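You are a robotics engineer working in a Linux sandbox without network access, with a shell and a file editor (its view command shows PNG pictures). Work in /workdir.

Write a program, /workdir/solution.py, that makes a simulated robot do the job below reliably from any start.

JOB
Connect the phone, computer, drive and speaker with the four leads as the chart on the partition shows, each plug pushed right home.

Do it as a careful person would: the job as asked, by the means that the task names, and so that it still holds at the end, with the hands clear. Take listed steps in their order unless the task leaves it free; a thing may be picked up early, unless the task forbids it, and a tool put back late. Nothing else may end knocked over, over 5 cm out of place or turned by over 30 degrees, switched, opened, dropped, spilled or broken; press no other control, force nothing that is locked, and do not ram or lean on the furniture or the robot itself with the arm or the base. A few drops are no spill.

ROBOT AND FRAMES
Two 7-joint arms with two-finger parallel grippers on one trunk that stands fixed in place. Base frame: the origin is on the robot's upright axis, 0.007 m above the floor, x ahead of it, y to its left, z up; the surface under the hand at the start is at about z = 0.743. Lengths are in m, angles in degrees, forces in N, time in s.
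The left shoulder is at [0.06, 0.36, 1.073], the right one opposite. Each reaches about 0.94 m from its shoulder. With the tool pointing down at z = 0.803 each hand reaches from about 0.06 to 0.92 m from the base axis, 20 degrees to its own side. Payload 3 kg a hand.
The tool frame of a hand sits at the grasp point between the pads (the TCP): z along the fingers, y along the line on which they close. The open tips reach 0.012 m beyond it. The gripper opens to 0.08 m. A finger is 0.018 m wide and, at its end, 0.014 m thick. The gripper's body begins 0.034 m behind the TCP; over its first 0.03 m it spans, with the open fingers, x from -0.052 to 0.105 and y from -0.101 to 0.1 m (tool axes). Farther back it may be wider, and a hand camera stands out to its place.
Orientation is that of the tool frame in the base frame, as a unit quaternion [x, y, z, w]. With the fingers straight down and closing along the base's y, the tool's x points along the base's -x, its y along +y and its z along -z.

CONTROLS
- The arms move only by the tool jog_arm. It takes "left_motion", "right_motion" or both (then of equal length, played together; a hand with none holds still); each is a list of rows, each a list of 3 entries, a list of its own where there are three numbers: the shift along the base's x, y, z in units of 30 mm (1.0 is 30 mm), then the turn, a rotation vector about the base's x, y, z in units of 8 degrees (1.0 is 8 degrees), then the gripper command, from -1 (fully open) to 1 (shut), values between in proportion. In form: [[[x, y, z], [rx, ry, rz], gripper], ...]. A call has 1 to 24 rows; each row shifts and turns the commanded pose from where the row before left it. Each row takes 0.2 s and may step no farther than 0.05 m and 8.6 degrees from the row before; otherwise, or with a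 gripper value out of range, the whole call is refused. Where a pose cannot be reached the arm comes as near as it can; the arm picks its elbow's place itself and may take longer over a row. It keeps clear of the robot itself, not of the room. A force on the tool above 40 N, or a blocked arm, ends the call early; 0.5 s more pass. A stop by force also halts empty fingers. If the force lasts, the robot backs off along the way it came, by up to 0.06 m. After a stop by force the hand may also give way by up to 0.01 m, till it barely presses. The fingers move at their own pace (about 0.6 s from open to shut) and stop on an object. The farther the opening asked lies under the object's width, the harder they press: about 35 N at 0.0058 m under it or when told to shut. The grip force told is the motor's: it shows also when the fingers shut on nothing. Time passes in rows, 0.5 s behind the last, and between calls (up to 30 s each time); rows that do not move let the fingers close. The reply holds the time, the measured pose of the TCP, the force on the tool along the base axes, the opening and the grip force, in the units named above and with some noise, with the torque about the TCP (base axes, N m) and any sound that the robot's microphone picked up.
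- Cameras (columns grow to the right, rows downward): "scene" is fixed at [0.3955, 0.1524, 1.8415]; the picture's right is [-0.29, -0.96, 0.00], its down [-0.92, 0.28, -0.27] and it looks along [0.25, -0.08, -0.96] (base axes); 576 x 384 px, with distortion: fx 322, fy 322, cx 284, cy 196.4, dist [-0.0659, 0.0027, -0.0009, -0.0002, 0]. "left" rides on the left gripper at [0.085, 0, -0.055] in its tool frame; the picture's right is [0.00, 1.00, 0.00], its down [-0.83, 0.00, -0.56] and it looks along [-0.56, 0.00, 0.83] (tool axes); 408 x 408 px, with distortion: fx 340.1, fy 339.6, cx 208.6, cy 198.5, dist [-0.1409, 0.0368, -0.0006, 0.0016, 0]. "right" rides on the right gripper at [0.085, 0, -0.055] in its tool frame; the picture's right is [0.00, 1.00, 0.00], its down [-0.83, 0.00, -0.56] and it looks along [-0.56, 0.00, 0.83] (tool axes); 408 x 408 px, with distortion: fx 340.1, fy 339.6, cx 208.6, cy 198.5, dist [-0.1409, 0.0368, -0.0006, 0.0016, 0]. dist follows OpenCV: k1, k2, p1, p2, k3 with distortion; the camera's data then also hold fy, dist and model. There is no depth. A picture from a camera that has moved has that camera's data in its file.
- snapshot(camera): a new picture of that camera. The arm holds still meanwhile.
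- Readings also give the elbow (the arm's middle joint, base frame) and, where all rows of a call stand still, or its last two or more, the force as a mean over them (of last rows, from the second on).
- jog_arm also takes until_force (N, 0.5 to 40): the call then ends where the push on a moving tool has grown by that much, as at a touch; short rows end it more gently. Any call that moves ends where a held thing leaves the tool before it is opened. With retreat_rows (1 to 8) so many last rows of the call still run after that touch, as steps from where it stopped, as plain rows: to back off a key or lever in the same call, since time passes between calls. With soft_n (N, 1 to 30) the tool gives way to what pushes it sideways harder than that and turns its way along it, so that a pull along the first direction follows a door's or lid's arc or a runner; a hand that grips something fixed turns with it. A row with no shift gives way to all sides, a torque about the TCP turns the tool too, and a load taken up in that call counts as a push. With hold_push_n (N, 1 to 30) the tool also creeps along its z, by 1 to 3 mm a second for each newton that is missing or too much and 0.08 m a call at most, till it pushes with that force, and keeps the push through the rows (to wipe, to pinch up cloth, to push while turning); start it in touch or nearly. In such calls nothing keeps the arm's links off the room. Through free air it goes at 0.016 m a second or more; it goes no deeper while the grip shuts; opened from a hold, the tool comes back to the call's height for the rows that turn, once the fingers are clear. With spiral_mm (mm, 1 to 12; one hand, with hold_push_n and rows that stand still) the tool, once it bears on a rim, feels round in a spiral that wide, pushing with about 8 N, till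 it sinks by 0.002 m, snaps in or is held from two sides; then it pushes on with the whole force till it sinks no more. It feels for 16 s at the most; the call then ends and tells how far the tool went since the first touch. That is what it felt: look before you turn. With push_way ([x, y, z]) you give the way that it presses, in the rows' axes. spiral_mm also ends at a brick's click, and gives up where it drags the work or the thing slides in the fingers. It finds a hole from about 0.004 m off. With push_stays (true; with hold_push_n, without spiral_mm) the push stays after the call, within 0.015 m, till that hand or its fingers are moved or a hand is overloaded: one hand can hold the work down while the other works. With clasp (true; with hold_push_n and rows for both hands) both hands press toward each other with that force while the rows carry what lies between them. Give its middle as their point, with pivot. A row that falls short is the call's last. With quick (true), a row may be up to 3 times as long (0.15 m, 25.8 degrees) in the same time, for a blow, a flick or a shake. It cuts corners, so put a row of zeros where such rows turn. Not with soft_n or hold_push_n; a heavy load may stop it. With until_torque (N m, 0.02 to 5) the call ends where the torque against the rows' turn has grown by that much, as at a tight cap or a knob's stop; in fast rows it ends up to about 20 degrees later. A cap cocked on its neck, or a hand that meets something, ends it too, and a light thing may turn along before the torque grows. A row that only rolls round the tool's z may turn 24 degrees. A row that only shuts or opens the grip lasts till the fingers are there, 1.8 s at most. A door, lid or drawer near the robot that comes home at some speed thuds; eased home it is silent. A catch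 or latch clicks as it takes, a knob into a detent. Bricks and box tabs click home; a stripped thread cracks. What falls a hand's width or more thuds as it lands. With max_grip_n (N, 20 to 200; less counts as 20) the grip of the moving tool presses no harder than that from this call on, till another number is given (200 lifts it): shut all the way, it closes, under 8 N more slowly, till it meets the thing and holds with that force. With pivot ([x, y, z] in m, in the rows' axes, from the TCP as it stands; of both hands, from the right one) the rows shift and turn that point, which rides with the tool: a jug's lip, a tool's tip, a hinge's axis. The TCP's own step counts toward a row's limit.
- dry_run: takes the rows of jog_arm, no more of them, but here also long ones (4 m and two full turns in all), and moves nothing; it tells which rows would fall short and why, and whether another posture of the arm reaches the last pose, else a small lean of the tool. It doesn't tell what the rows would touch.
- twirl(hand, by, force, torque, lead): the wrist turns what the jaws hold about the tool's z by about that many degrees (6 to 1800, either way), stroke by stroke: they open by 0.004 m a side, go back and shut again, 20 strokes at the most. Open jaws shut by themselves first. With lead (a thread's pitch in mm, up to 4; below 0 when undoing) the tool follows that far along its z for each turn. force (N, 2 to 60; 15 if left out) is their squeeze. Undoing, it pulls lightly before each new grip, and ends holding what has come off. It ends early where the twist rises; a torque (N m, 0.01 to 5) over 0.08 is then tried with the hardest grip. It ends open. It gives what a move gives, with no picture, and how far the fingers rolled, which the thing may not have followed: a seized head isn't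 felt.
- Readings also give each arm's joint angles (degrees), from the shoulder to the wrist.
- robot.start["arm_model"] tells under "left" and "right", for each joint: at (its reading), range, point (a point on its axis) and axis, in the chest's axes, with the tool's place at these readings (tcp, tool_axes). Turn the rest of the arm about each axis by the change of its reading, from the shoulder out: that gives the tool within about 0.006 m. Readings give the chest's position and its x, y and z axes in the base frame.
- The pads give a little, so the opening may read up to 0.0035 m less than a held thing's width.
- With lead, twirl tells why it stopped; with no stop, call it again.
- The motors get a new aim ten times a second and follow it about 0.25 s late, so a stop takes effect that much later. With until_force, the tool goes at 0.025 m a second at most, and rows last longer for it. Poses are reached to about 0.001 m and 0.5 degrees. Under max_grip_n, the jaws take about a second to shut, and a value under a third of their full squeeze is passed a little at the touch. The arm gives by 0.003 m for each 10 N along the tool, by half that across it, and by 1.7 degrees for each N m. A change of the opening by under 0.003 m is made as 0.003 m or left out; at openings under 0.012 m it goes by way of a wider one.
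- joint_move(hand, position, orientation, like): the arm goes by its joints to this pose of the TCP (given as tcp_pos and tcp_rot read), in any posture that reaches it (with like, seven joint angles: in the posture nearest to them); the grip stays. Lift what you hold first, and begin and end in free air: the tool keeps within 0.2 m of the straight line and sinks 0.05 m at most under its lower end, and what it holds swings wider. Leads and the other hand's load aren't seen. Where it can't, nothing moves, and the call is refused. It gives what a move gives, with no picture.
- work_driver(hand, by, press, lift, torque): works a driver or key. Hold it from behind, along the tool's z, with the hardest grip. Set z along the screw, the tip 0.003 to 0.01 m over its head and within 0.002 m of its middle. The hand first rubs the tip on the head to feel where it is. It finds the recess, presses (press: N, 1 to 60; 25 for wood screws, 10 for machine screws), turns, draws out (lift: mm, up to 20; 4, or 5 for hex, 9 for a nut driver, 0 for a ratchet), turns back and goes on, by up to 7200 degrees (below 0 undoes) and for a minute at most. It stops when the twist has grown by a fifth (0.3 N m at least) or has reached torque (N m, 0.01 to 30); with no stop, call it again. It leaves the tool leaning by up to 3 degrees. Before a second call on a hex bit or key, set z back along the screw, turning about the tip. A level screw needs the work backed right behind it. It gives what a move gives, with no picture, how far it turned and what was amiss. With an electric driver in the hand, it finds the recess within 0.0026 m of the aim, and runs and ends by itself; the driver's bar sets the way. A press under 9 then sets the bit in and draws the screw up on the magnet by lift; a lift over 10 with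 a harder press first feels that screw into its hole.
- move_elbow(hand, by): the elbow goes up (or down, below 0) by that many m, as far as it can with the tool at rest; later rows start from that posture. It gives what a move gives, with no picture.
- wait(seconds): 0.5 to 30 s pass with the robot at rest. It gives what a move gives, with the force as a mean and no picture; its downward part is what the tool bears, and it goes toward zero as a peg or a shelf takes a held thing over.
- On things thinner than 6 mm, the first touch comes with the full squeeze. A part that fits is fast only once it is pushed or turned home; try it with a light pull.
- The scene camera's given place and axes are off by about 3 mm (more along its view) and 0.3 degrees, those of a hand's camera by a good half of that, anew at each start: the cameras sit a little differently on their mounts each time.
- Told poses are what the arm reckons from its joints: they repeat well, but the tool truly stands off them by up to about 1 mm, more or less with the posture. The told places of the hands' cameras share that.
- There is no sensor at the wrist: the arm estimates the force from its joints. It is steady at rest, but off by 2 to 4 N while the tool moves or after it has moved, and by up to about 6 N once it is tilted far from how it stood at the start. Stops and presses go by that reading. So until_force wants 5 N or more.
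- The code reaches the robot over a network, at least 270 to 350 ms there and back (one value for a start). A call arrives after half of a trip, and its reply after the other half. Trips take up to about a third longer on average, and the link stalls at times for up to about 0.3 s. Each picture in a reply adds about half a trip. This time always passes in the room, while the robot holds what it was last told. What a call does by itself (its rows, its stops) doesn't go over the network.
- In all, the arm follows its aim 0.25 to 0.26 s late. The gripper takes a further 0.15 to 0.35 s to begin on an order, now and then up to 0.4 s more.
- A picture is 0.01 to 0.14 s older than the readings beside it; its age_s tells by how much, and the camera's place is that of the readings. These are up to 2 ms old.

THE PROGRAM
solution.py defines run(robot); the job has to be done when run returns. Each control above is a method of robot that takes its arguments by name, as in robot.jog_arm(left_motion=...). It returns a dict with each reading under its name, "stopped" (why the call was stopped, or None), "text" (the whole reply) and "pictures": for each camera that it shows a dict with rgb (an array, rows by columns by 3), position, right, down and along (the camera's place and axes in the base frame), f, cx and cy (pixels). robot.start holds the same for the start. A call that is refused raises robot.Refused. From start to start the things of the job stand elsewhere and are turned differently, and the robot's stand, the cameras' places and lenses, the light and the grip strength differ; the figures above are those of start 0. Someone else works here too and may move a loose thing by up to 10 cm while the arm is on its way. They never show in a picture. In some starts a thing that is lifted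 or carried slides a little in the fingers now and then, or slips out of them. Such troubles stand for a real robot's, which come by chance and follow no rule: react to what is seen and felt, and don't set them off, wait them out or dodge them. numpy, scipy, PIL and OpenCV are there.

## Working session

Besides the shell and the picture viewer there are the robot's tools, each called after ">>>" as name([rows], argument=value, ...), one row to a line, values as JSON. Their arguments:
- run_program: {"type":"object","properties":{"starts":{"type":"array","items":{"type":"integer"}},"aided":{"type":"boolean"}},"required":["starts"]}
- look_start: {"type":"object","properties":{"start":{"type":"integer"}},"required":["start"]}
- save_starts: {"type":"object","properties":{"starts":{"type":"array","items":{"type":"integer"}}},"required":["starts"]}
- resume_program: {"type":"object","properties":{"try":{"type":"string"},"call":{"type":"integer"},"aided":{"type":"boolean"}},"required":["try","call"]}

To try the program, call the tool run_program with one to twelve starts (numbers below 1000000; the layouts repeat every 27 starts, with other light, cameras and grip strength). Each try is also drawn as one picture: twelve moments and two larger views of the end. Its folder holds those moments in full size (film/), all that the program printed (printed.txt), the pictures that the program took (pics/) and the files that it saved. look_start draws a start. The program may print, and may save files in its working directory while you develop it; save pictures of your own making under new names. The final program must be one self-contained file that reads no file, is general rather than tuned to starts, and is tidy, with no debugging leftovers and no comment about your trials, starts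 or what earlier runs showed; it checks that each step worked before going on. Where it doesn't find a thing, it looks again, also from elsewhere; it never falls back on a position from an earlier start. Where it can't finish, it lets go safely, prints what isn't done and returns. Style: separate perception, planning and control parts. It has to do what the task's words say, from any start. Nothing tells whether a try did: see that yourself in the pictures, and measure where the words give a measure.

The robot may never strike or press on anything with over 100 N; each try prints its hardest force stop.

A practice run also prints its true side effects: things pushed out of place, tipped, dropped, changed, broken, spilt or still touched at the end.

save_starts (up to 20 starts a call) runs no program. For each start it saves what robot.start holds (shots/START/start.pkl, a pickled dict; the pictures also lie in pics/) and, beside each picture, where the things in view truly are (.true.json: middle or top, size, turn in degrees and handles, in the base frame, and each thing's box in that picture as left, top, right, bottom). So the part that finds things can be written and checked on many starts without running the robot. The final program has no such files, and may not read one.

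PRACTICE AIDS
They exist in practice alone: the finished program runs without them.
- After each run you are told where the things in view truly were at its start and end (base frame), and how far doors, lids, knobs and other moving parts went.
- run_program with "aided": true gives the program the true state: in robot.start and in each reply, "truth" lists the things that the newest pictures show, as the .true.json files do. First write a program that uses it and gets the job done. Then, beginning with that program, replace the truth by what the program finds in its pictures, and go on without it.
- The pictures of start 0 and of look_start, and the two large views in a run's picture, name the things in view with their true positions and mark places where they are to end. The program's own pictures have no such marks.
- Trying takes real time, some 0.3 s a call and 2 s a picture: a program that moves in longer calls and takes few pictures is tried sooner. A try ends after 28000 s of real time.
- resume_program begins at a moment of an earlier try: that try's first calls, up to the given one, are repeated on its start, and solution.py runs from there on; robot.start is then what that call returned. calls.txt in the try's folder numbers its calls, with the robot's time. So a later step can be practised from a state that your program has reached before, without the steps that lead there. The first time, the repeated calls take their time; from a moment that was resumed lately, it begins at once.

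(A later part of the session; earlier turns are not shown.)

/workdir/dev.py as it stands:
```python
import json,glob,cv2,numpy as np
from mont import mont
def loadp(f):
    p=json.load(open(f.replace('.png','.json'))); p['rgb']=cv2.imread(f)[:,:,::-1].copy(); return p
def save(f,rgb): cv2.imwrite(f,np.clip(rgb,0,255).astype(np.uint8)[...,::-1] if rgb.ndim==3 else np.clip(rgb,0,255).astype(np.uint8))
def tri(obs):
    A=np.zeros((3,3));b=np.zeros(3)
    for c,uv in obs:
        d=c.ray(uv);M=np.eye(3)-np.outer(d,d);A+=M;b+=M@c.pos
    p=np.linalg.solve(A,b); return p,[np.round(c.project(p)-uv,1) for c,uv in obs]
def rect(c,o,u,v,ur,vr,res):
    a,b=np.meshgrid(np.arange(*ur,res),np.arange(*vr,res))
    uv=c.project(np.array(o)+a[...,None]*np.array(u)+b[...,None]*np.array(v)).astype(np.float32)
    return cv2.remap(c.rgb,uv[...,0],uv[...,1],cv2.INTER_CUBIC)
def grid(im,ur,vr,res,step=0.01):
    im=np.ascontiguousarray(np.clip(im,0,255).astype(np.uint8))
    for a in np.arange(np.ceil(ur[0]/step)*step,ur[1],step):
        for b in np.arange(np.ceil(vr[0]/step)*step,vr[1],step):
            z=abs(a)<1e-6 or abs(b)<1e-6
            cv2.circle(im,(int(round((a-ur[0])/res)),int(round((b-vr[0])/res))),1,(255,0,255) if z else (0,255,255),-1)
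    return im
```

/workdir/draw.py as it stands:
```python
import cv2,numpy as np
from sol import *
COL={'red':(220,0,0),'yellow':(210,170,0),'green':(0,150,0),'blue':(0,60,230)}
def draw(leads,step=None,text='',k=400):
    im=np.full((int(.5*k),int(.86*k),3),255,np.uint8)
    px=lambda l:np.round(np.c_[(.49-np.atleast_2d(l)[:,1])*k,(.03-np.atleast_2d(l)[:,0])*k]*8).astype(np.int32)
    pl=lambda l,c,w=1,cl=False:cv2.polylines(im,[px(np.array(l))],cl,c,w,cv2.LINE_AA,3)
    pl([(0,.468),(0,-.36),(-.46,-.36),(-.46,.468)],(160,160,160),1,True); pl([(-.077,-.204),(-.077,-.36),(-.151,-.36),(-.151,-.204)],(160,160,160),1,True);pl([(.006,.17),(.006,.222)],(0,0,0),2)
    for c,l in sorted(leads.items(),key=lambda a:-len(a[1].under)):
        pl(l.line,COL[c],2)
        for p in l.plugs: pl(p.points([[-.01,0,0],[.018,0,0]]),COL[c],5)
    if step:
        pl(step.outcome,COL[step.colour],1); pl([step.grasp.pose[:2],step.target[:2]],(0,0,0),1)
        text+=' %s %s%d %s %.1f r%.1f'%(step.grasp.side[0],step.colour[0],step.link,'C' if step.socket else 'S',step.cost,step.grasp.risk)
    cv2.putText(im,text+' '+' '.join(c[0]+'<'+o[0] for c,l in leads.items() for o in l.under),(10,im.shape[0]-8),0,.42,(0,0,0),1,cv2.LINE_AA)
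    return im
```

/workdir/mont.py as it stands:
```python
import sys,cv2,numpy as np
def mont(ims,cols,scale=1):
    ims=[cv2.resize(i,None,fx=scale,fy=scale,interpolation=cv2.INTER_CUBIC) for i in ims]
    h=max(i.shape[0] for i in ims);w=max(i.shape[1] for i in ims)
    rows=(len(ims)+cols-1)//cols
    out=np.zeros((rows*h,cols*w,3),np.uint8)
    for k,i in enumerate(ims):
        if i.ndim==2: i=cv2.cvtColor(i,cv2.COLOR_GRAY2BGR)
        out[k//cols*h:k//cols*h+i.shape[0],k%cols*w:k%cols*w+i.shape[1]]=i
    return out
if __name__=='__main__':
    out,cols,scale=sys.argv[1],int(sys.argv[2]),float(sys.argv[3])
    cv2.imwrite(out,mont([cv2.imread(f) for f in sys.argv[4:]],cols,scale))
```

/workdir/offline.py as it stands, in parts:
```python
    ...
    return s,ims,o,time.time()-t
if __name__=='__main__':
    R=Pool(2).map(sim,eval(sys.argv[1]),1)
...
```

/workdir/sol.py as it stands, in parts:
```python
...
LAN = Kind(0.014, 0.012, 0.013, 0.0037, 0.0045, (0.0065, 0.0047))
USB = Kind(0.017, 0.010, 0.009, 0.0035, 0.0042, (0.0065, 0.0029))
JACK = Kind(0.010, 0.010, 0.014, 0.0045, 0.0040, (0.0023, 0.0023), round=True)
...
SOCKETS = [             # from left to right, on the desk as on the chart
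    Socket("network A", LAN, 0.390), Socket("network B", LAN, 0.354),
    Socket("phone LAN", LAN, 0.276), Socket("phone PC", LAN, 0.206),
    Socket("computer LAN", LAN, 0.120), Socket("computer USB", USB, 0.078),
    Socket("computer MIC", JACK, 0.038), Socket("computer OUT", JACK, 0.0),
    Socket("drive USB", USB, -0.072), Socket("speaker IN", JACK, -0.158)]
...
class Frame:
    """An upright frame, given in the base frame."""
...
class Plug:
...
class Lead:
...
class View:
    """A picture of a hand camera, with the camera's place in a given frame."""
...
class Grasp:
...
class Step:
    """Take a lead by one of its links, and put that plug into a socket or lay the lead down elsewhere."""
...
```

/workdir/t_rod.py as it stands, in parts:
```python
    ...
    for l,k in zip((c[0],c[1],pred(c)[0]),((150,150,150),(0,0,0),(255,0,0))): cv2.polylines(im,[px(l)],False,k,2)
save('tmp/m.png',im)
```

```bash
cd /workdir; cut -c1-190 runs/012_start2/log.txt; cat > show.py <<'E'
import pickle,sys,glob
from draw import *
from dev import save,mont
SN={s.name:s for s in SOCKETS};K={'red':USB,'yellow':LAN,'blue':LAN,'green':JACK}
def plug(p): return Plug(p[0],K[p[0]],p[1],SN.get(p[2]))
def leads(L): return {c:Lead([plug(p) for p in l[0]],l[1],l[2]) for c,l in L.items()}
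def step(p): return Step(p[0],p[1],None,Grasp(*p[2]),p[3],SN.get(p[4]),p[5],p[6])
def load(d): return pickle.load(open(d+'/log.pkl','rb'))
def files(d): return sorted(glob.glob(d+'/pics/*.png'),key=lambda f:int(f.split('/')[-1].split('_')[0]))[2:]
def pic(d,n): return cv2.imread(files(d)[n])[:,:,::-1].copy()
def views(d,r): return [View({**p,'rgb':pic(d,n)},Frame(*r['frame']),m,o) for p,n,m,o,_ in r['views']]
if __name__=='__main__':
    d='runs/'+sys.argv[1]
    if len(sys.argv)>2:
        ims=[pic(d,int(n)) for n in sys.argv[2:]]
        for i,n in zip(ims,sys.argv[2:]): cv2.putText(i,n,(5,20),0,.6,(255,255,255),2)
        save('tmp/m.png',mont(ims,min(4,len(ims))))
    else: save('tmp/p.png',mont([draw(leads(r['leads']),step(r['plan']) if 'plan' in r else None,str(r['step'])) for r in load(d) if r['tag']=='plan'],5))
E
python3 show.py 012_start2
```

```text
#0 t=13 [4, 5] left red15 -> computer USB grasp [-60. 275.  18.  96. -10.  10.] risk 0.80 cost 15.49
  located [6, 7] [-59.1 281.8   4.6  96.9  -1.6   1.1] 0.93 ERR [0.1 0.7 0.2] 0.1 tilt 90
  down [-0.4  0.8 -0.1] True J [ 38.  48. -25. 104.  12.  25. 103.] elbow 0.23
  hold [8] [  5.  -15.7  -8.9] seen [  8.    0.5 -17.1  -9.5] 0.93 w 0.0159 ERR [ 3.2  0.  -1.7] -0.3 tilt 90
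  hold [9] [  8.  -17.1  -9.5] seen [  8.5   0.6 -18.4  -9.5] 0.92 w 0.0159 ERR [ 4.   0.7 -2.1] -0.9 tilt 89
  socket  {'off': [0.0, 1.8, -0.3], 'match': 913.7}
  probe  {'depth': 0.7, 'y': 0, 'z': 0} [-0.5 -0.1  0. ]  True
  probe  {'depth': 0.5, 'y': 0, 'z': 2.0} [-1.2 -2.1  1.5]  True
  probe  {'depth': 3.1, 'y': 0, 'z': -2.0} [-1.6 -0.8 -1.4]  True
  push  {'short': 5.7} [-1.8 -0.6 -0.8]  True
  push  {'short': -5.1} [-27.1   8.6   5.9] {'snap'} False
#1 t=80 [10, 11] left yellow15 -> [-207.  286.   12. -107.    0.    0.] grasp [-214.  206.   12.  -72.    0.    0.] risk 0.00 cost 12.29
  located [12, 13] [-213.3  206.2    8.   109.6    1.2   18.3] 0.90 ERR [-1.9 -0.5  3.1] -0.1 tilt 90
  down [ 0.8 -0.2  0.2] True J [ 16.  32.   5. 127. -14.  24. -42.] elbow 0.30
#2 t=116 [14, 15] left green13 -> [-207. -113.   12.  -36.    0.    0.] grasp [-173.  -93.   12. -111.    0.    0.] risk 0.00 cost 10.86
  down [-0.4 -0.2 -0.8] True J [ 20.  59.  31.  84. -37.  47. -52.] elbow 0.24
#3 t=151 [17, 18] right green0 -> [-155.  213.   12.  130.    0.    0.] grasp [-141.  174.   12.   55.    0.    0.] risk 0.00 cost 10.71
  located [19, 20] [-142.1  175.2    6.    54.5    0.     8.7] 0.90 ERR [-1.1 -2.2  1.9] -0.3 tilt 90
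  down [-0.1 -0.3  0.1] True J [ 27.  60.  19.  77. -22.  43.   3.] elbow -0.17
  survey [21, 22] only []
  survey [23, 24] only []
#4 t=192 [25, 26] left green15 -> [-182. -165.   12.  -31.    0.    0.] grasp [-160. -149.   12. -106.    0.    0.] risk 0.03 cost 10.97
  located [27, 28] [-160.1 -148.     6.3 -105.9    0.     3.5] 0.90 ERR [-2.2  0.7  2.1] -0.7 tilt 90
  down [ 0.6 -0.  -0.6] False J [ 31.  66.  24.  67. -28.  53. -52.] elbow 0.19
#5 t=228 [29, 30] right red15 -> drive USB grasp [-110. -175.   13.  -90.    0.   10.] risk 0.17 cost 9.84
  located [31, 32] [-111.2 -177.4    4.4  -90.8   -0.5    1.2] 0.93 ERR [ 0.3 -0.6  0. ] -0.5 tilt 90
  down [ 0.2  0.4 -0.8] True J [ 41.  41. -25. 116.  14.  31. 105.] elbow -0.19
  hold [33] [ 2.2 -8.9 -8.9] seen [  2.3  -0.8  -8.4 -13.3] 0.94 w 0.0162 ERR [ 0.2 -0.1  0.6] 0.5 tilt 90
  hold [34] [  2.3  -8.4 -13.3] seen [  5.1  -1.2 -10.4 -10.6] 0.90 w 0.0162 ERR [ 3.  -1.5 -1.1] 0.5 tilt 89
  socket  {'off': [0.0, -1.1, -0.0], 'match': 679.8}
  probe  {'depth': 6.9, 'y': 0, 'z': 0} [-0.4  0.7 -0.8]  True
  push  {'short': -2.0} [-2.1 -2.7  0.4] {'snap'} True
  survey [35, 36] only ['red', 'yellow', 'green']
#6 t=280 [37, 38] left blue0 -> [-96. 373.  12.  50.  -0.   0.] grasp [-84. 341.  15.  85.  -7.   0.] risk 0.16 cost 7.98
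  located [39, 40] [-83.3 341.2   5.7  85.6  -2.    6. ] 0.90 ERR [0.1 0.8 0.5] 0.9 tilt 90
  down [-0.1 -0.5  0.2] True J [ 20.  42. -12. 111.  11.  21.  82.] elbow 0.30
#7 t=311 [41, 42] right green15 -> speaker IN grasp [-176. -178.   13.  -59.    0.   10.] risk 0.00 cost 6.34
  located [43, 44] [-175.1 -180.3    5.7  -59.5    0.     4.4] 0.91 ERR [-0.2 -0.7  1.5] -1.2 tilt 90
  down [-0.2  0.   0.1] True J [ 34.  31. -16. 132. -20.  17. 104.] elbow -0.23
  hold [45] [ 1.9 -8.2 -9.5] seen [  0.9  -0.7  -7.9 -15.8] 0.57 w 0.0091 ERR [-1.2 -1.5  1.3] -0.0 tilt 90
PRINT green lead: the plug sits badly in the fingers; looking again
  at [-177.1 -177.1   13.2  -59.3   -0.1   13.9] [ 1.9 -0.  -1. ] 0.0091 None [33.5, 31.4, -15.6, 132.2, -20.3, 17.0, 103.6]
#8 t=340 [46, 47] right green15 -> speaker IN grasp [-176. -178.   13.  -60.    0.   10.] risk 0.80 cost 7.15
  located [48, 49] [-175.1 -181.2    4.8  -60.     0.     3.4] 0.91 ERR [ 1.  -0.3  0.6] -0.8 tilt 90
  down [ 0.1  0.3 -0.8] True J [ 39.  32. -20. 133.   2.  16.  85.] elbow -0.22
  hold [50] [ 2.  -8.6 -6.7] seen [  1.4  -0.5  -7.9 -12.1] 0.86 w 0.0091 ERR [ 0.3 -1.   1. ] 0.3 tilt 90
  hold [51] [  1.4  -7.9 -12.1] seen [  2.3  -0.6  -8.3 -10.9] 0.61 w 0.0091 ERR [ 1.3 -0.8  0.3] 0.2 tilt 87
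PRINT green lead: the plug sits badly in the fingers; looking again
  at [ -60.  -158.3   34.7   -0.1    0.2    7. ] [ 0.7 -1.1  1. ] 0.0091 None [13.5, 38.4, 0.3, 112.6, -6.0, 22.4, 24.0]
#9 t=376 [52, 53] left blue15 -> computer LAN grasp [-109.    9.   13.  -83.    0.   10.] risk 0.02 cost 7.95
  located [54, 55] [-110.8    8.6    5.1  -83.4    0.7    4.6] 0.91 ERR [-1.1  0.2 -0.1] -1.1 tilt 90
  down [ 0.2  0.6 -0. ] True J [ 10.  54.  25.  95. -15.  28. -51.] elbow 0.30
  hold [56] [ 1.9 -8.8 -9.6] seen [ 1.9  0.  -8.8 -9.6] 0.00 w 0.0134 ERR [-0.1  0.5 -0.1] -0.3 tilt 90
PRINT blue lead: the plug sits badly in the fingers; looking again
  at [-111.    12.6   13.1  -83.6    0.2   14.2] [-0.9 -1.9  0. ] 0.0134 None [10.3, 53.5, 24.7, 95.2, -14.9, 28.1, -51.1]
#10 t=405 [57, 58] left blue15 -> computer LAN grasp [-109.    9.   15.  -83.    4.   10.] risk 0.83 cost 8.77
  located [59, 60] [-110.     7.9    4.3  -83.8   -0.1    5.1] 0.90 ERR [-0.3  0.9 -0.9] -1.5 tilt 90
  down [-0.6  0.3 -0.1] True J [  8.  54.  26.  97. -25.  24. -44.] elbow 0.30
  hold [61] [  1.3 -11.3  -8.8] seen [  1.3  -0.  -11.3  -8.8] 0.00 w 0.0133 ERR [-0.3  0.3 -0.9] 0.3 tilt 90
PRINT blue lead: the plug sits badly in the fingers; looking again
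  at [-111.9   11.7   14.9  -83.     4.    13.9] [-0.3  0.3  1.2] 0.0133 None [8.5, 53.4, 26.2, 97.3, -24.7, 24.3, -43.3]
#11 t=434 [62, 63] right green0 -> [-177.   64.   12.  115.    0.    0.] grasp [-171.  145.   12.   80.    0.    0.] risk 0.00 cost 9.20
  located [64, 65] [-171.9  145.9    6.8   79.6    0.     8.5] 0.90 ERR [-2.2 -1.8  2.8] -0.2 tilt 90
  down [ 0.2 -0.   0.3] True J [ 25.  53.  18.  90. -21.  37. -22.] elbow -0.19
#12 t=470 [66, 67] left blue2 -> [-126.  286.   12.   17.    0.    0.] grasp [-126.  326.   12.   52.    0.    0.] risk 0.00 cost 9.04
  down [ 0.2 -0.3 -0.5] True J [  2.  38.   6. 115.  -8.  27.  62.] elbow 0.36
#13 t=498 [69, 70] left blue0 -> [-73. 350.  12.  -6.   0.   0.] grasp [-74. 317.  12.  29.   0.   0.] risk 0.00 cost 8.81
  located [71, 72] [-72.8 317.4   4.3  29.8  -0.1  10. ] 0.90 ERR [ 0.7  1.6 -0.8] 1.0 tilt 90
  down [0.7 0.3 0. ] True J [  1.  44.   7. 105. -15.  28.  45.] elbow 0.37
#14 t=528 [73, 74] left blue15 -> computer LAN grasp [-125.   47.   13.  -68.    0.   10.] risk 0.00 cost 7.72
  located [75, 76] [-122.3   42.     3.9  -68.     2.9    7.2] 0.91 ERR [-0.1  0.9 -1.2] -0.8 tilt 90
  down [-0.1 -0.5  0.1] True J [ -0.  53.  32. 102. -35.  24. -23.] elbow 0.34
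  hold [77] [ 0.7 -9.8 -7. ] seen [ 0.7  0.  -9.8 -7. ] 0.00 w 0.0134 ERR [-0.4 -0.1 -1.2] 0.4 tilt 90
PRINT blue lead: the plug sits badly in the fingers; looking again
  at [-123.6   44.8   13.2  -67.9   -0.1   14.2] [ 1.4 -1.3  0.4] 0.0134 None [-0.4, 53.3, 32.0, 102.5, -35.0, 24.2, -22.9]
#15 t=557 [78, 79] left blue15 -> computer LAN grasp [-124.   47.   13.  -67.    0.   10.] risk 0.80 cost 8.49
  located [80, 81] [-121.9   42.8    5.2  -68.     0.9    5.9] 0.91 ERR [-1.   0.6 -0. ] -0.7 tilt 90
  down [-0.   0.6 -0.1] True J [ -4.  56.  36. 102. -42.  26. -19.] elbow 0.36
  hold [82] [ 1.5 -9.1 -7.8] seen [  4.3   0.7 -10.5 -16.4] 0.64 w 0.0132 ERR [ 1.8  0.7 -1. ] 0.3 tilt 90
PRINT blue lead: the plug sits badly in the fingers; looking again
  at [-123.1   46.2   13.6  -68.     0.5   13.8] [-1.8 -1.8  1.5] 0.0132 None [-4.0, 55.3, 35.9, 101.7, -42.6, 26.5, -18.4]
#16 t=584 [83, 84] left blue0 -> [-50. 388.  12. -12.   0.   0.] grasp [-71. 360.  12.  23.   0.   0.] risk 0.00 cost 9.00
  located [85, 86] [-69.7 359.8   5.1  22.5  -0.7  10.6] 0.90 ERR [0.  1.7 0. ] 0.8 tilt 90
  down [ 0.1 -0.1  0.3] True J [-17.  47.  22. 104. -34.  32.  45.] elbow 0.44
PRINT blue lead: the hand met something or lost its hold; looking again
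  at [-56.6 373.2  30.6   1.1   0.3   1.8] [ 1.3 -1.5  1. ] 0.0134 stopped in row 7 (left hand): the arm was blocked (forearm on something outside); the commanded pose is now the measured on
#17 t=615 [87, 88] left blue5 -> [-150.  343.   12.   79.    0.    0.] grasp [-150.  303.   12.   79.    0.    0.] risk 0.00 cost 9.19
  down [ 0.2 -0.  -0.6] False J [ -8.  38.  16. 120. -23.  26. 100.] elbow 0.39
#18 t=648 [90, 91] left blue15 -> computer LAN grasp [-137.  100.   13.  -75.    0.   10.] risk 0.00 cost 7.75
  located [92, 93] [-138.2   98.5    5.4  -75.7    1.     3.8] 0.90 ERR [-0.9  0.6  0.2] -0.5 tilt 90
  down [-0.1  0.5 -0.6] True J [-11.  52.  37. 108. -43.  29. -29.] elbow 0.39
  hold [94] [ 2.2 -8.1 -6.3] seen [  4.1   0.8  -9.1 -11.4] 0.68 w 0.0133 ERR [ 0.9  0.4 -0.6] -0.3 tilt 90
  hold [95] [  4.1  -9.1 -11.4] seen [  4.9   0.4  -7.4 -16.4] 0.91 w 0.0133 ERR [1.4 1.  1. ] 0.4 tilt 86
  socket  {'off': [0.0, 2.1, -0.8], 'match': 913.2}
  probe  {'depth': 5.9, 'y': 0, 'z': 0} [ 0.2 -1.7  0.5]  True
  push  {'short': 5.9} [0.2 0.5 2.1]  True
  push  {'short': 5.2} [-3.3  0.3  3.2]  True
PRINT blue lead: the plug didn't go in; looking again
  at [-90.7 119.1  32.   -0.3   0.   11.5] [ 0.5 -1.2 -0.5] 0.0132 None [11.1, 44.5, 14.3, 104.1, -32.9, 24.6, 44.5]
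#19 t=699 [96, 97] left blue15 -> computer LAN grasp [-83. 109.  13. -33.   0.  10.] risk 0.00 cost 7.73
  located [98, 99] [-83.  110.5   6.  -33.1  -1.8   2.9] 0.90 ERR [-0.8  1.8  0.7] -1.9 tilt 90
  down [-0.2 -0.2 -0.7] True J [  3.  50.  22. 101. -33.  26.   8.] elbow 0.33
  hold [100] [ 1.8 -7.2 -7.1] seen [  3.1   0.6  -7.9 -10.2] 0.95 w 0.0134 ERR [0.4 0.7 0.2] 0.2 tilt 90
  hold [101] [  3.1  -7.9 -10.2] seen [ 3.   0.7 -7.3 -9.2] 0.96 w 0.0134 ERR [0.9 0.8 0.4] 0.4 tilt 87
  socket  {'off': [0.0, 2.1, -0.5], 'match': 941.0}
  probe  {'depth': 0.2, 'y': 0, 'z': 0} [-1.1 -0.6  0.5]  True
  probe  {'depth': 6.3, 'y': 0, 'z': 2.0} [-1.8 -1.  -0.1]  True
  push  {'short': 4.8} [ 1.7 -1.3 -1.4]  True
  push  {'short': -1.2} [ 1.   1.4 -2. ] {'snap'} True
#20 t=749 [102, 103] right green0 -> [-168.  201.   12.   28.    0.    0.] grasp [-180.   67.   12.  103.    0.    0.] risk 0.00 cost 6.50
  located [104, 105] [-178.1   66.2    7.9  102.7    0.     2.9] 0.91 ERR [-2.7 -1.2  3.6] -1.0 tilt 90
  down [ 0.3 -0.3 -0.6] True J [ 15.  47.  23. 103. -29.  36. -43.] elbow -0.24
#21 t=785 [106, 107] right green0 -> speaker IN grasp [-105. -115.   13.  -58.    0.   10.] risk 0.00 cost 5.25
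  located [108, 109] [-104.7 -117.2    5.   -58.4    0.     4. ] 0.91 ERR [-0.1 -0.3  0.8] -1.1 tilt 90
  down [ 0.3  0.2 -0.8] True J [ 32.  40. -11. 114.  -7.  26.  93.] elbow -0.21
  hold [110] [ 0.9 -8.3 -6.4] seen [  1.7  -0.7  -8.1 -10.8] 0.85 w 0.0091 ERR [ 0.2 -0.6  0.9] -0.2 tilt 90
  hold [111] [  1.7  -8.1 -10.8] seen [  2.1  -0.6  -8.4 -10. ] 0.66 w 0.0091 ERR [ 0.2 -1.3  0.6] 0.3 tilt 86
  socket  {'off': [0.0, -1.9, -0.1], 'match': 926.9}
  probe  {'depth': -0.9, 'y': 0, 'z': 0} [-0.1  0.3 -1.9]  True
  probe  {'depth': 5.9, 'y': 0, 'z': 2.0} [-1.8 -2.1 -0.6]  True
  push  {'short': -0.2} [-0.2  0.6  0.8] {'snap'} True
#22 t=834 [112, 113] right green15 -> computer OUT grasp [-171.  134.   13.   90.    0.   10.] risk 0.00 cost 4.31
  located [114, 115] [-172.3  138.4    6.1   89.9    0.     3.9] 0.91 ERR [-0.8 -1.8  1.9] -0.9 tilt 90
  down [ 0.1 -0.5 -0.6] True J [ 15.  54.  27.  95. -26.  31. -32.] elbow -0.22
  hold [116] [ 2.  -7.4 -6.1] seen [  2.2  -1.   -7.6 -11.9] 0.93 w 0.0092 ERR [-0.6 -1.3  1.5] 0.2 tilt 90
  hold [117] [  2.2  -7.6 -11.9] seen [  1.1  -0.8  -7.  -10.7] 0.68 w 0.0092 ERR [-1.2 -1.3  1.8] -1.7 tilt 86
  socket  {'off': [0.0, -0.9, -0.1], 'match': 930.6}
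  probe  {'depth': -1.3, 'y': 0, 'z': 0} [ 0.8  1.4 -0.7]  True
  probe  {'depth': 5.8, 'y': 0, 'z': 2.0} [-2.9 -0.5  0.7]  True
  push  {'short': -0.4} [-0.   0.1 -1.1] {'snap'} True
#23 t=888 [118, 119] left blue15 -> phone PC grasp [-75. 407.  15.  55.  -4.  10.] risk 0.08 cost 3.21
  located [120, 121] [-70.8 412.3   5.6  55.5   0.4   2. ] 0.91 ERR [0.2 1.  0.4] 1.8 tilt 90
  down [ 0.  -0.3 -0.3] True J [  2.  42.  -2. 110. -14.  19.  65.] elbow 0.37
  hold [122] [  5.5 -10.4  -8.4] seen [  7.3   0.7 -11.1  -8.9] 0.92 w 0.0133 ERR [ 2.1  1.7 -1.1] -1.1 tilt 90
  hold [123] [  7.3 -11.1  -8.9] seen [  7.8   0.2 -10.5  -8.3] 0.94 w 0.0132 ERR [1.4 0.9 0.3] -0.7 tilt 88
  socket  {'off': [0.0, 1.8, -0.8], 'match': 956.3}
  probe  {'depth': 13.1, 'y': 0, 'z': 0} [-0.3 -1.6 -0.6] {'snap'} True
  push  {'short': -0.2} [-4.3  1.   0.8] {'snap'} True
#24 t=937 [124, 125] left yellow15 -> network B grasp [-208.  287.   13.   75.    0.   10.] risk 0.00 cost 2.15
  located [126, 127] [-207.1  289.1    6.5   75.3    0.3    2.3] 0.91 ERR [-0.8  0.9  1.3] -1.5 tilt 90
  down [ 0.3  0.9 -0.5] True J [ 19.  30.  -6. 132. -22.  19. 105.] elbow 0.31
  hold [128] [ 1.2 -6.8 -7.4] seen [  1.5   0.5  -7.4 -10.5] 0.96 w 0.0133 ERR [-0.1  0.5  0.7] 0.5 tilt 90
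  hold [129] [  1.5  -7.4 -10.5] seen [  2.3   0.8  -7.6 -13.7] 0.94 w 0.0134 ERR [0.2 0.6 0.4] 0.1 tilt 88
  socket  {'off': [0.0, 2.0, -0.9], 'match': 907.1}
  probe  {'depth': 8.8, 'y': 0, 'z': 0} [-1.8  1.2 -1.4]  True
  push  {'short': -0.3} [-2.9  1.6  0.5] {'snap'} True
#25 t=984 [130, 131] left yellow15 -> phone LAN grasp [-222.   97.   13.  -78.    0.   10.] risk 0.00 cost 1.18
  located [132, 133] [-220.7   91.8    5.6  -78.3   -0.2    2.3] 0.91 ERR [-1.   0.8  0.3] 1.0 tilt 90
  down [-0.2  0.1 -0.8] True J [ -3.  41.  30. 124. -36.  18. -29.] elbow 0.35
  hold [134] [ 2.1 -7.6 -7.6] seen [  1.9   0.7  -7.4 -12. ] 0.87 w 0.0133 ERR [-1.3  0.6  0.4] 0.0 tilt 90
  hold [135] [  1.9  -7.4 -12. ] seen [ -0.2   0.4  -6.2 -12.1] 0.75 w 0.0133 ERR [-3.7  1.1  1.4] 0.4 tilt 88
  socket  {'off': [0.0, 1.7, -0.6], 'match': 955.9}
  probe  {'depth': -2.6, 'y': 0, 'z': 0} [-1.8 -0.5  1.1]  True
  probe  {'depth': 5.3, 'y': 0, 'z': 2.0} [ 1.9  1.  -0.1]  True
  push  {'short': 2.7} [-1.2 -0.4  0.3] {'snap'} True
```

View /workdir/tmp/p.png

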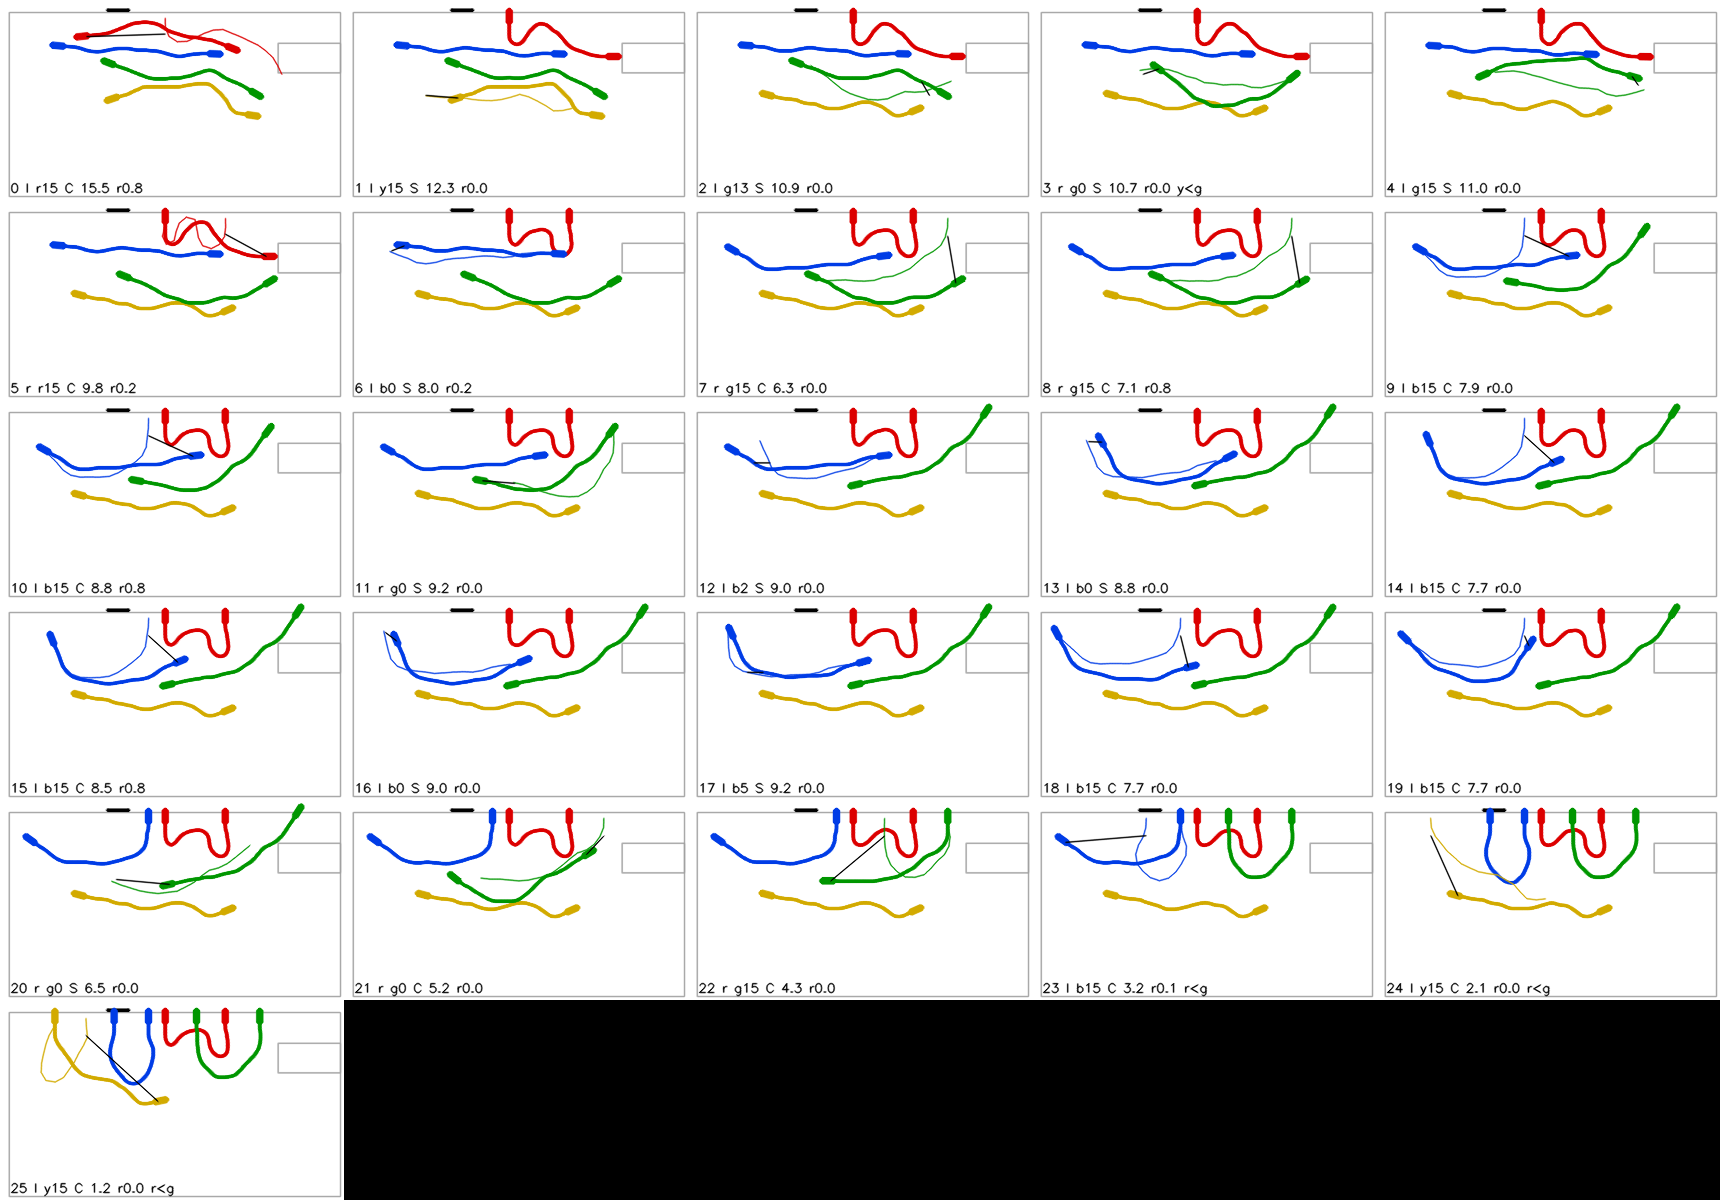

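```bash
cd /workdir && ls && wc -l src/*.py && cat build.sh && cat src/a_parts.py
```

```text
build.sh
dev.py
draw.py
e1.py
e2.py
e3.py
e4.py
ecommon.py
exp
lab.py
lay.py
layouts.pkl
lib0.py
mklay.py
mont.py
offline.py
pics
row0.py
rows.pkl
runs
shots
show.py
sol.py
solution.py
src
start0
t_lead.py
t_mount.py
t_rod.py
t_row.py
tmp
tr.py
  209 src/a_parts.py
  294 src/b_camera.py
  210 src/c_leads.py
   66 src/d1_rod.py
  289 src/d2_plan.py
   86 src/e_arms.py
  267 src/f_job.py
 1421 total
#!/bin/bash
cd /workdir; cat src/*.py | grep -v '^ *note(' > sol.py
if [ "$1" = final ]; then cp sol.py solution.py; else cat src/*.py exp/dbg.py > solution.py; fi
"""Connect the desk's devices with the four leads, as the chart on the partition shows.

Lengths are in m and angles in degrees.  Once the row of sockets is found, everything is in the
desk frame: its origin is on the desk under the computer's OUT socket, x points into the sockets,
y along the row to the left and z up.
"""
import re
from dataclasses import dataclass, field, replace
from functools import cached_property
from itertools import combinations, product

import cv2
import numpy as np
from scipy import ndimage
from scipy.optimize import least_squares, minimize
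from scipy.signal import find_peaks
from scipy.sparse import coo_matrix
from scipy.sparse.csgraph import dijkstra
from scipy.spatial import cKDTree
from scipy.spatial.transform import Rotation

# ======================================================================================
# The parts and their geometry
# ======================================================================================


@dataclass(frozen=True)
class Kind:
    """A type of connector."""
    width: float        # of the plug's body
    height: float
    nose: float         # length of the part that goes into the socket
    boot: float         # radius of the strain relief where it leaves the body
    cable: float        # diameter
    hole: tuple         # half the width and half the height of the socket's opening
    round: bool = False


LAN = Kind(0.014, 0.012, 0.013, 0.0037, 0.0045, (0.0065, 0.0047))
USB = Kind(0.017, 0.010, 0.009, 0.0035, 0.0042, (0.0065, 0.0029))
JACK = Kind(0.010, 0.010, 0.014, 0.0045, 0.0040, (0.0023, 0.0023), round=True)
BODY = 0.028            # length of a plug's body; a plug's place is the middle of its body
BOOT = 0.010
LEAD_LENGTH = 0.385     # from plug to plug
LINE_POINTS = 97


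@dataclass(frozen=True)
class Socket:
    name: str
    kind: Kind
    y: float


SOCKETS = [             # from left to right, on the desk as on the chart
    Socket("network A", LAN, 0.390), Socket("network B", LAN, 0.354),
    Socket("phone LAN", LAN, 0.276), Socket("phone PC", LAN, 0.206),
    Socket("computer LAN", LAN, 0.120), Socket("computer USB", USB, 0.078),
    Socket("computer MIC", JACK, 0.038), Socket("computer OUT", JACK, 0.0),
    Socket("drive USB", USB, -0.072), Socket("speaker IN", JACK, -0.158)]
SOCKET_HEIGHT = 0.027
BEZEL = (0.011, 0.009)  # half the width and half the height of the light frame round a socket

FIXTURES = np.array([   # boxes that stand on the desk: x from, x to, y from, y to, top
    [0.000, 0.060, 0.336, 0.408, 0.052],        # network outlet
    [0.000, 0.125, 0.162, 0.320, 0.057],        # phone
    [0.004, 0.140, 0.170, 0.222, 0.083],        # its handset
    [0.000, 0.130, -0.196, 0.143, 0.052],       # computer, drive and speaker
    [-1.000, 1.000, 0.535, 1.000, 1.000],       # the wall on the left
    [-0.140, 1.000, -1.000, -0.365, 0.130]])    # the printer

DESK_HEIGHT = 0.75      # roughly, in the base frame
CHART_X = 0.36          # the partition
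MOST_STEPS = 26
DESK = (-0.46, 0.0, -0.36, 0.468)               # the free part of the desk: x from, x to, y from, y to

HUES = {"red": 0, "yellow": 48, "green": 133, "blue": -140}

_TILT = np.arctan2(0.085, 0.125)
CAMERA_PLACE = np.array([0.085, 0.0, -0.055])   # a hand camera and its axes in the tool frame
CAMERA_AXES = np.array([[0, 1, 0], [-np.cos(_TILT), 0, -np.sin(_TILT)], [-np.sin(_TILT), 0, np.cos(_TILT)]])
FULL_OPENING = 0.08
TIP = 0.012             # reach of the fingers beyond the TCP
FINGER_HALF_WIDTH = 0.009
FINGER_THICKNESS = 0.014
POINTING_DOWN = np.diag([-1.0, 1.0, -1.0])


def turn(axis, angle):
    return Rotation.from_euler(axis, angle, degrees=True).as_matrix()


def axes_of(angles):
    """Axes from a yaw, a sideways roll (left side up) and a backward lean (front up)."""
    return turn("ZXY", np.asarray(angles, float) * [1, 1, -1])


def angles_of(axes):
    return Rotation.from_matrix(axes).as_euler("ZXY", degrees=True) * [1, 1, -1]


def tool_axes(angles):
    return axes_of(angles) @ POINTING_DOWN


def tool_angles(axes):
    return angles_of(axes @ POINTING_DOWN)


def wrap(angle):
    return (angle + 180) % 360 - 180


def direction(heading):
    return np.stack([np.cos(np.radians(heading)), np.sin(np.radians(heading))], -1)


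def heading_of(vector):
    return np.degrees(np.arctan2(vector[..., 1], vector[..., 0]))


def norm(vectors):
    return np.linalg.norm(vectors, axis=-1)


def resample(line, count):
    """So many evenly spaced points along a polyline."""
    along = np.r_[0, np.cumsum(norm(np.diff(line, axis=0)))]
    return np.stack([np.interp(np.linspace(0, along[-1], count), along, c) for c in line.T], -1)


def box_corners(box):
    return np.array(list(product(box[0:2], box[2:4], (0, box[4]))))


@dataclass(frozen=True)
class Frame:
    """An upright frame, given in the base frame."""
    origin: tuple = (0.0, 0.0, 0.0)
    yaw: float = 0.0

    @property
    def axes(self):
        return turn("z", self.yaw)

    def from_base(self, points):
        return (np.asarray(points) - self.origin) @ self.axes

    def to_base(self, points):
        return np.asarray(points) @ self.axes.T + self.origin



SIDES = {"left": 1, "right": -1}
ORIGIN = np.zeros(6)


def moved(pose, by):
    """A pose is a TCP's place and its tool's yaw, roll and lean."""
    return pose + np.r_[by, 0, 0, 0]


def carried(pose, start, end):
    """Where a pose goes that rides along with another from start to end."""
    change = axes_of(end[3:]) @ axes_of(start[3:]).T
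    return np.r_[end[:3] + change @ (pose[:3] - start[:3]), angles_of(change @ axes_of(pose[3:]))]


def crossings(first, second):
    """Which segments of two polylines cross, seen from above."""
    def straddled(line, points):
        along, to = np.diff(line, axis=-2)[..., None, :], points[..., None, :, :] - line[..., :-1, None, :]
        return np.diff(along[..., 0] * to[..., 1] > along[..., 1] * to[..., 0])

    return straddled(first, second) & straddled(second, first).swapaxes(-1, -2)


def wrist_yaw(side, shoulder, place, yaw):
    """That yaw, give or take a full turn, as the wrist of that arm comes to it."""
    middle = heading_of(place - shoulder) - 45 * SIDES[side]
    return middle + wrap(yaw - middle)


def looking_at(target, distance, yaw, lean):
    """The pose from which the hand's camera has the target in the middle of its picture."""
    axes = tool_axes((yaw, 0, lean))
    return np.r_[target - axes @ (CAMERA_PLACE + distance * CAMERA_AXES[2]), yaw, 0, lean]


@dataclass(eq=False)
class Plug:
    colour: str
    kind: Kind
    pose: np.ndarray            # the middle of its body, and its yaw, roll and lean; its x is its nose
    socket: Socket = None       # the one that it sits in

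    def points(self, local):
        return self.pose[:3] + np.asarray(local) @ axes_of(self.pose[3:]).T

    @classmethod
    def seated(cls, colour, socket):
        return cls(colour, socket.kind, np.array([-BODY / 2, socket.y, SOCKET_HEIGHT, 0, 0, 0]), socket)


@dataclass(eq=False)
class Lead:
    plugs: list
    line: np.ndarray            # evenly spaced points from the first plug to the second
    under: set = field(default_factory=set)     # the colours of the leads that lie on it
```

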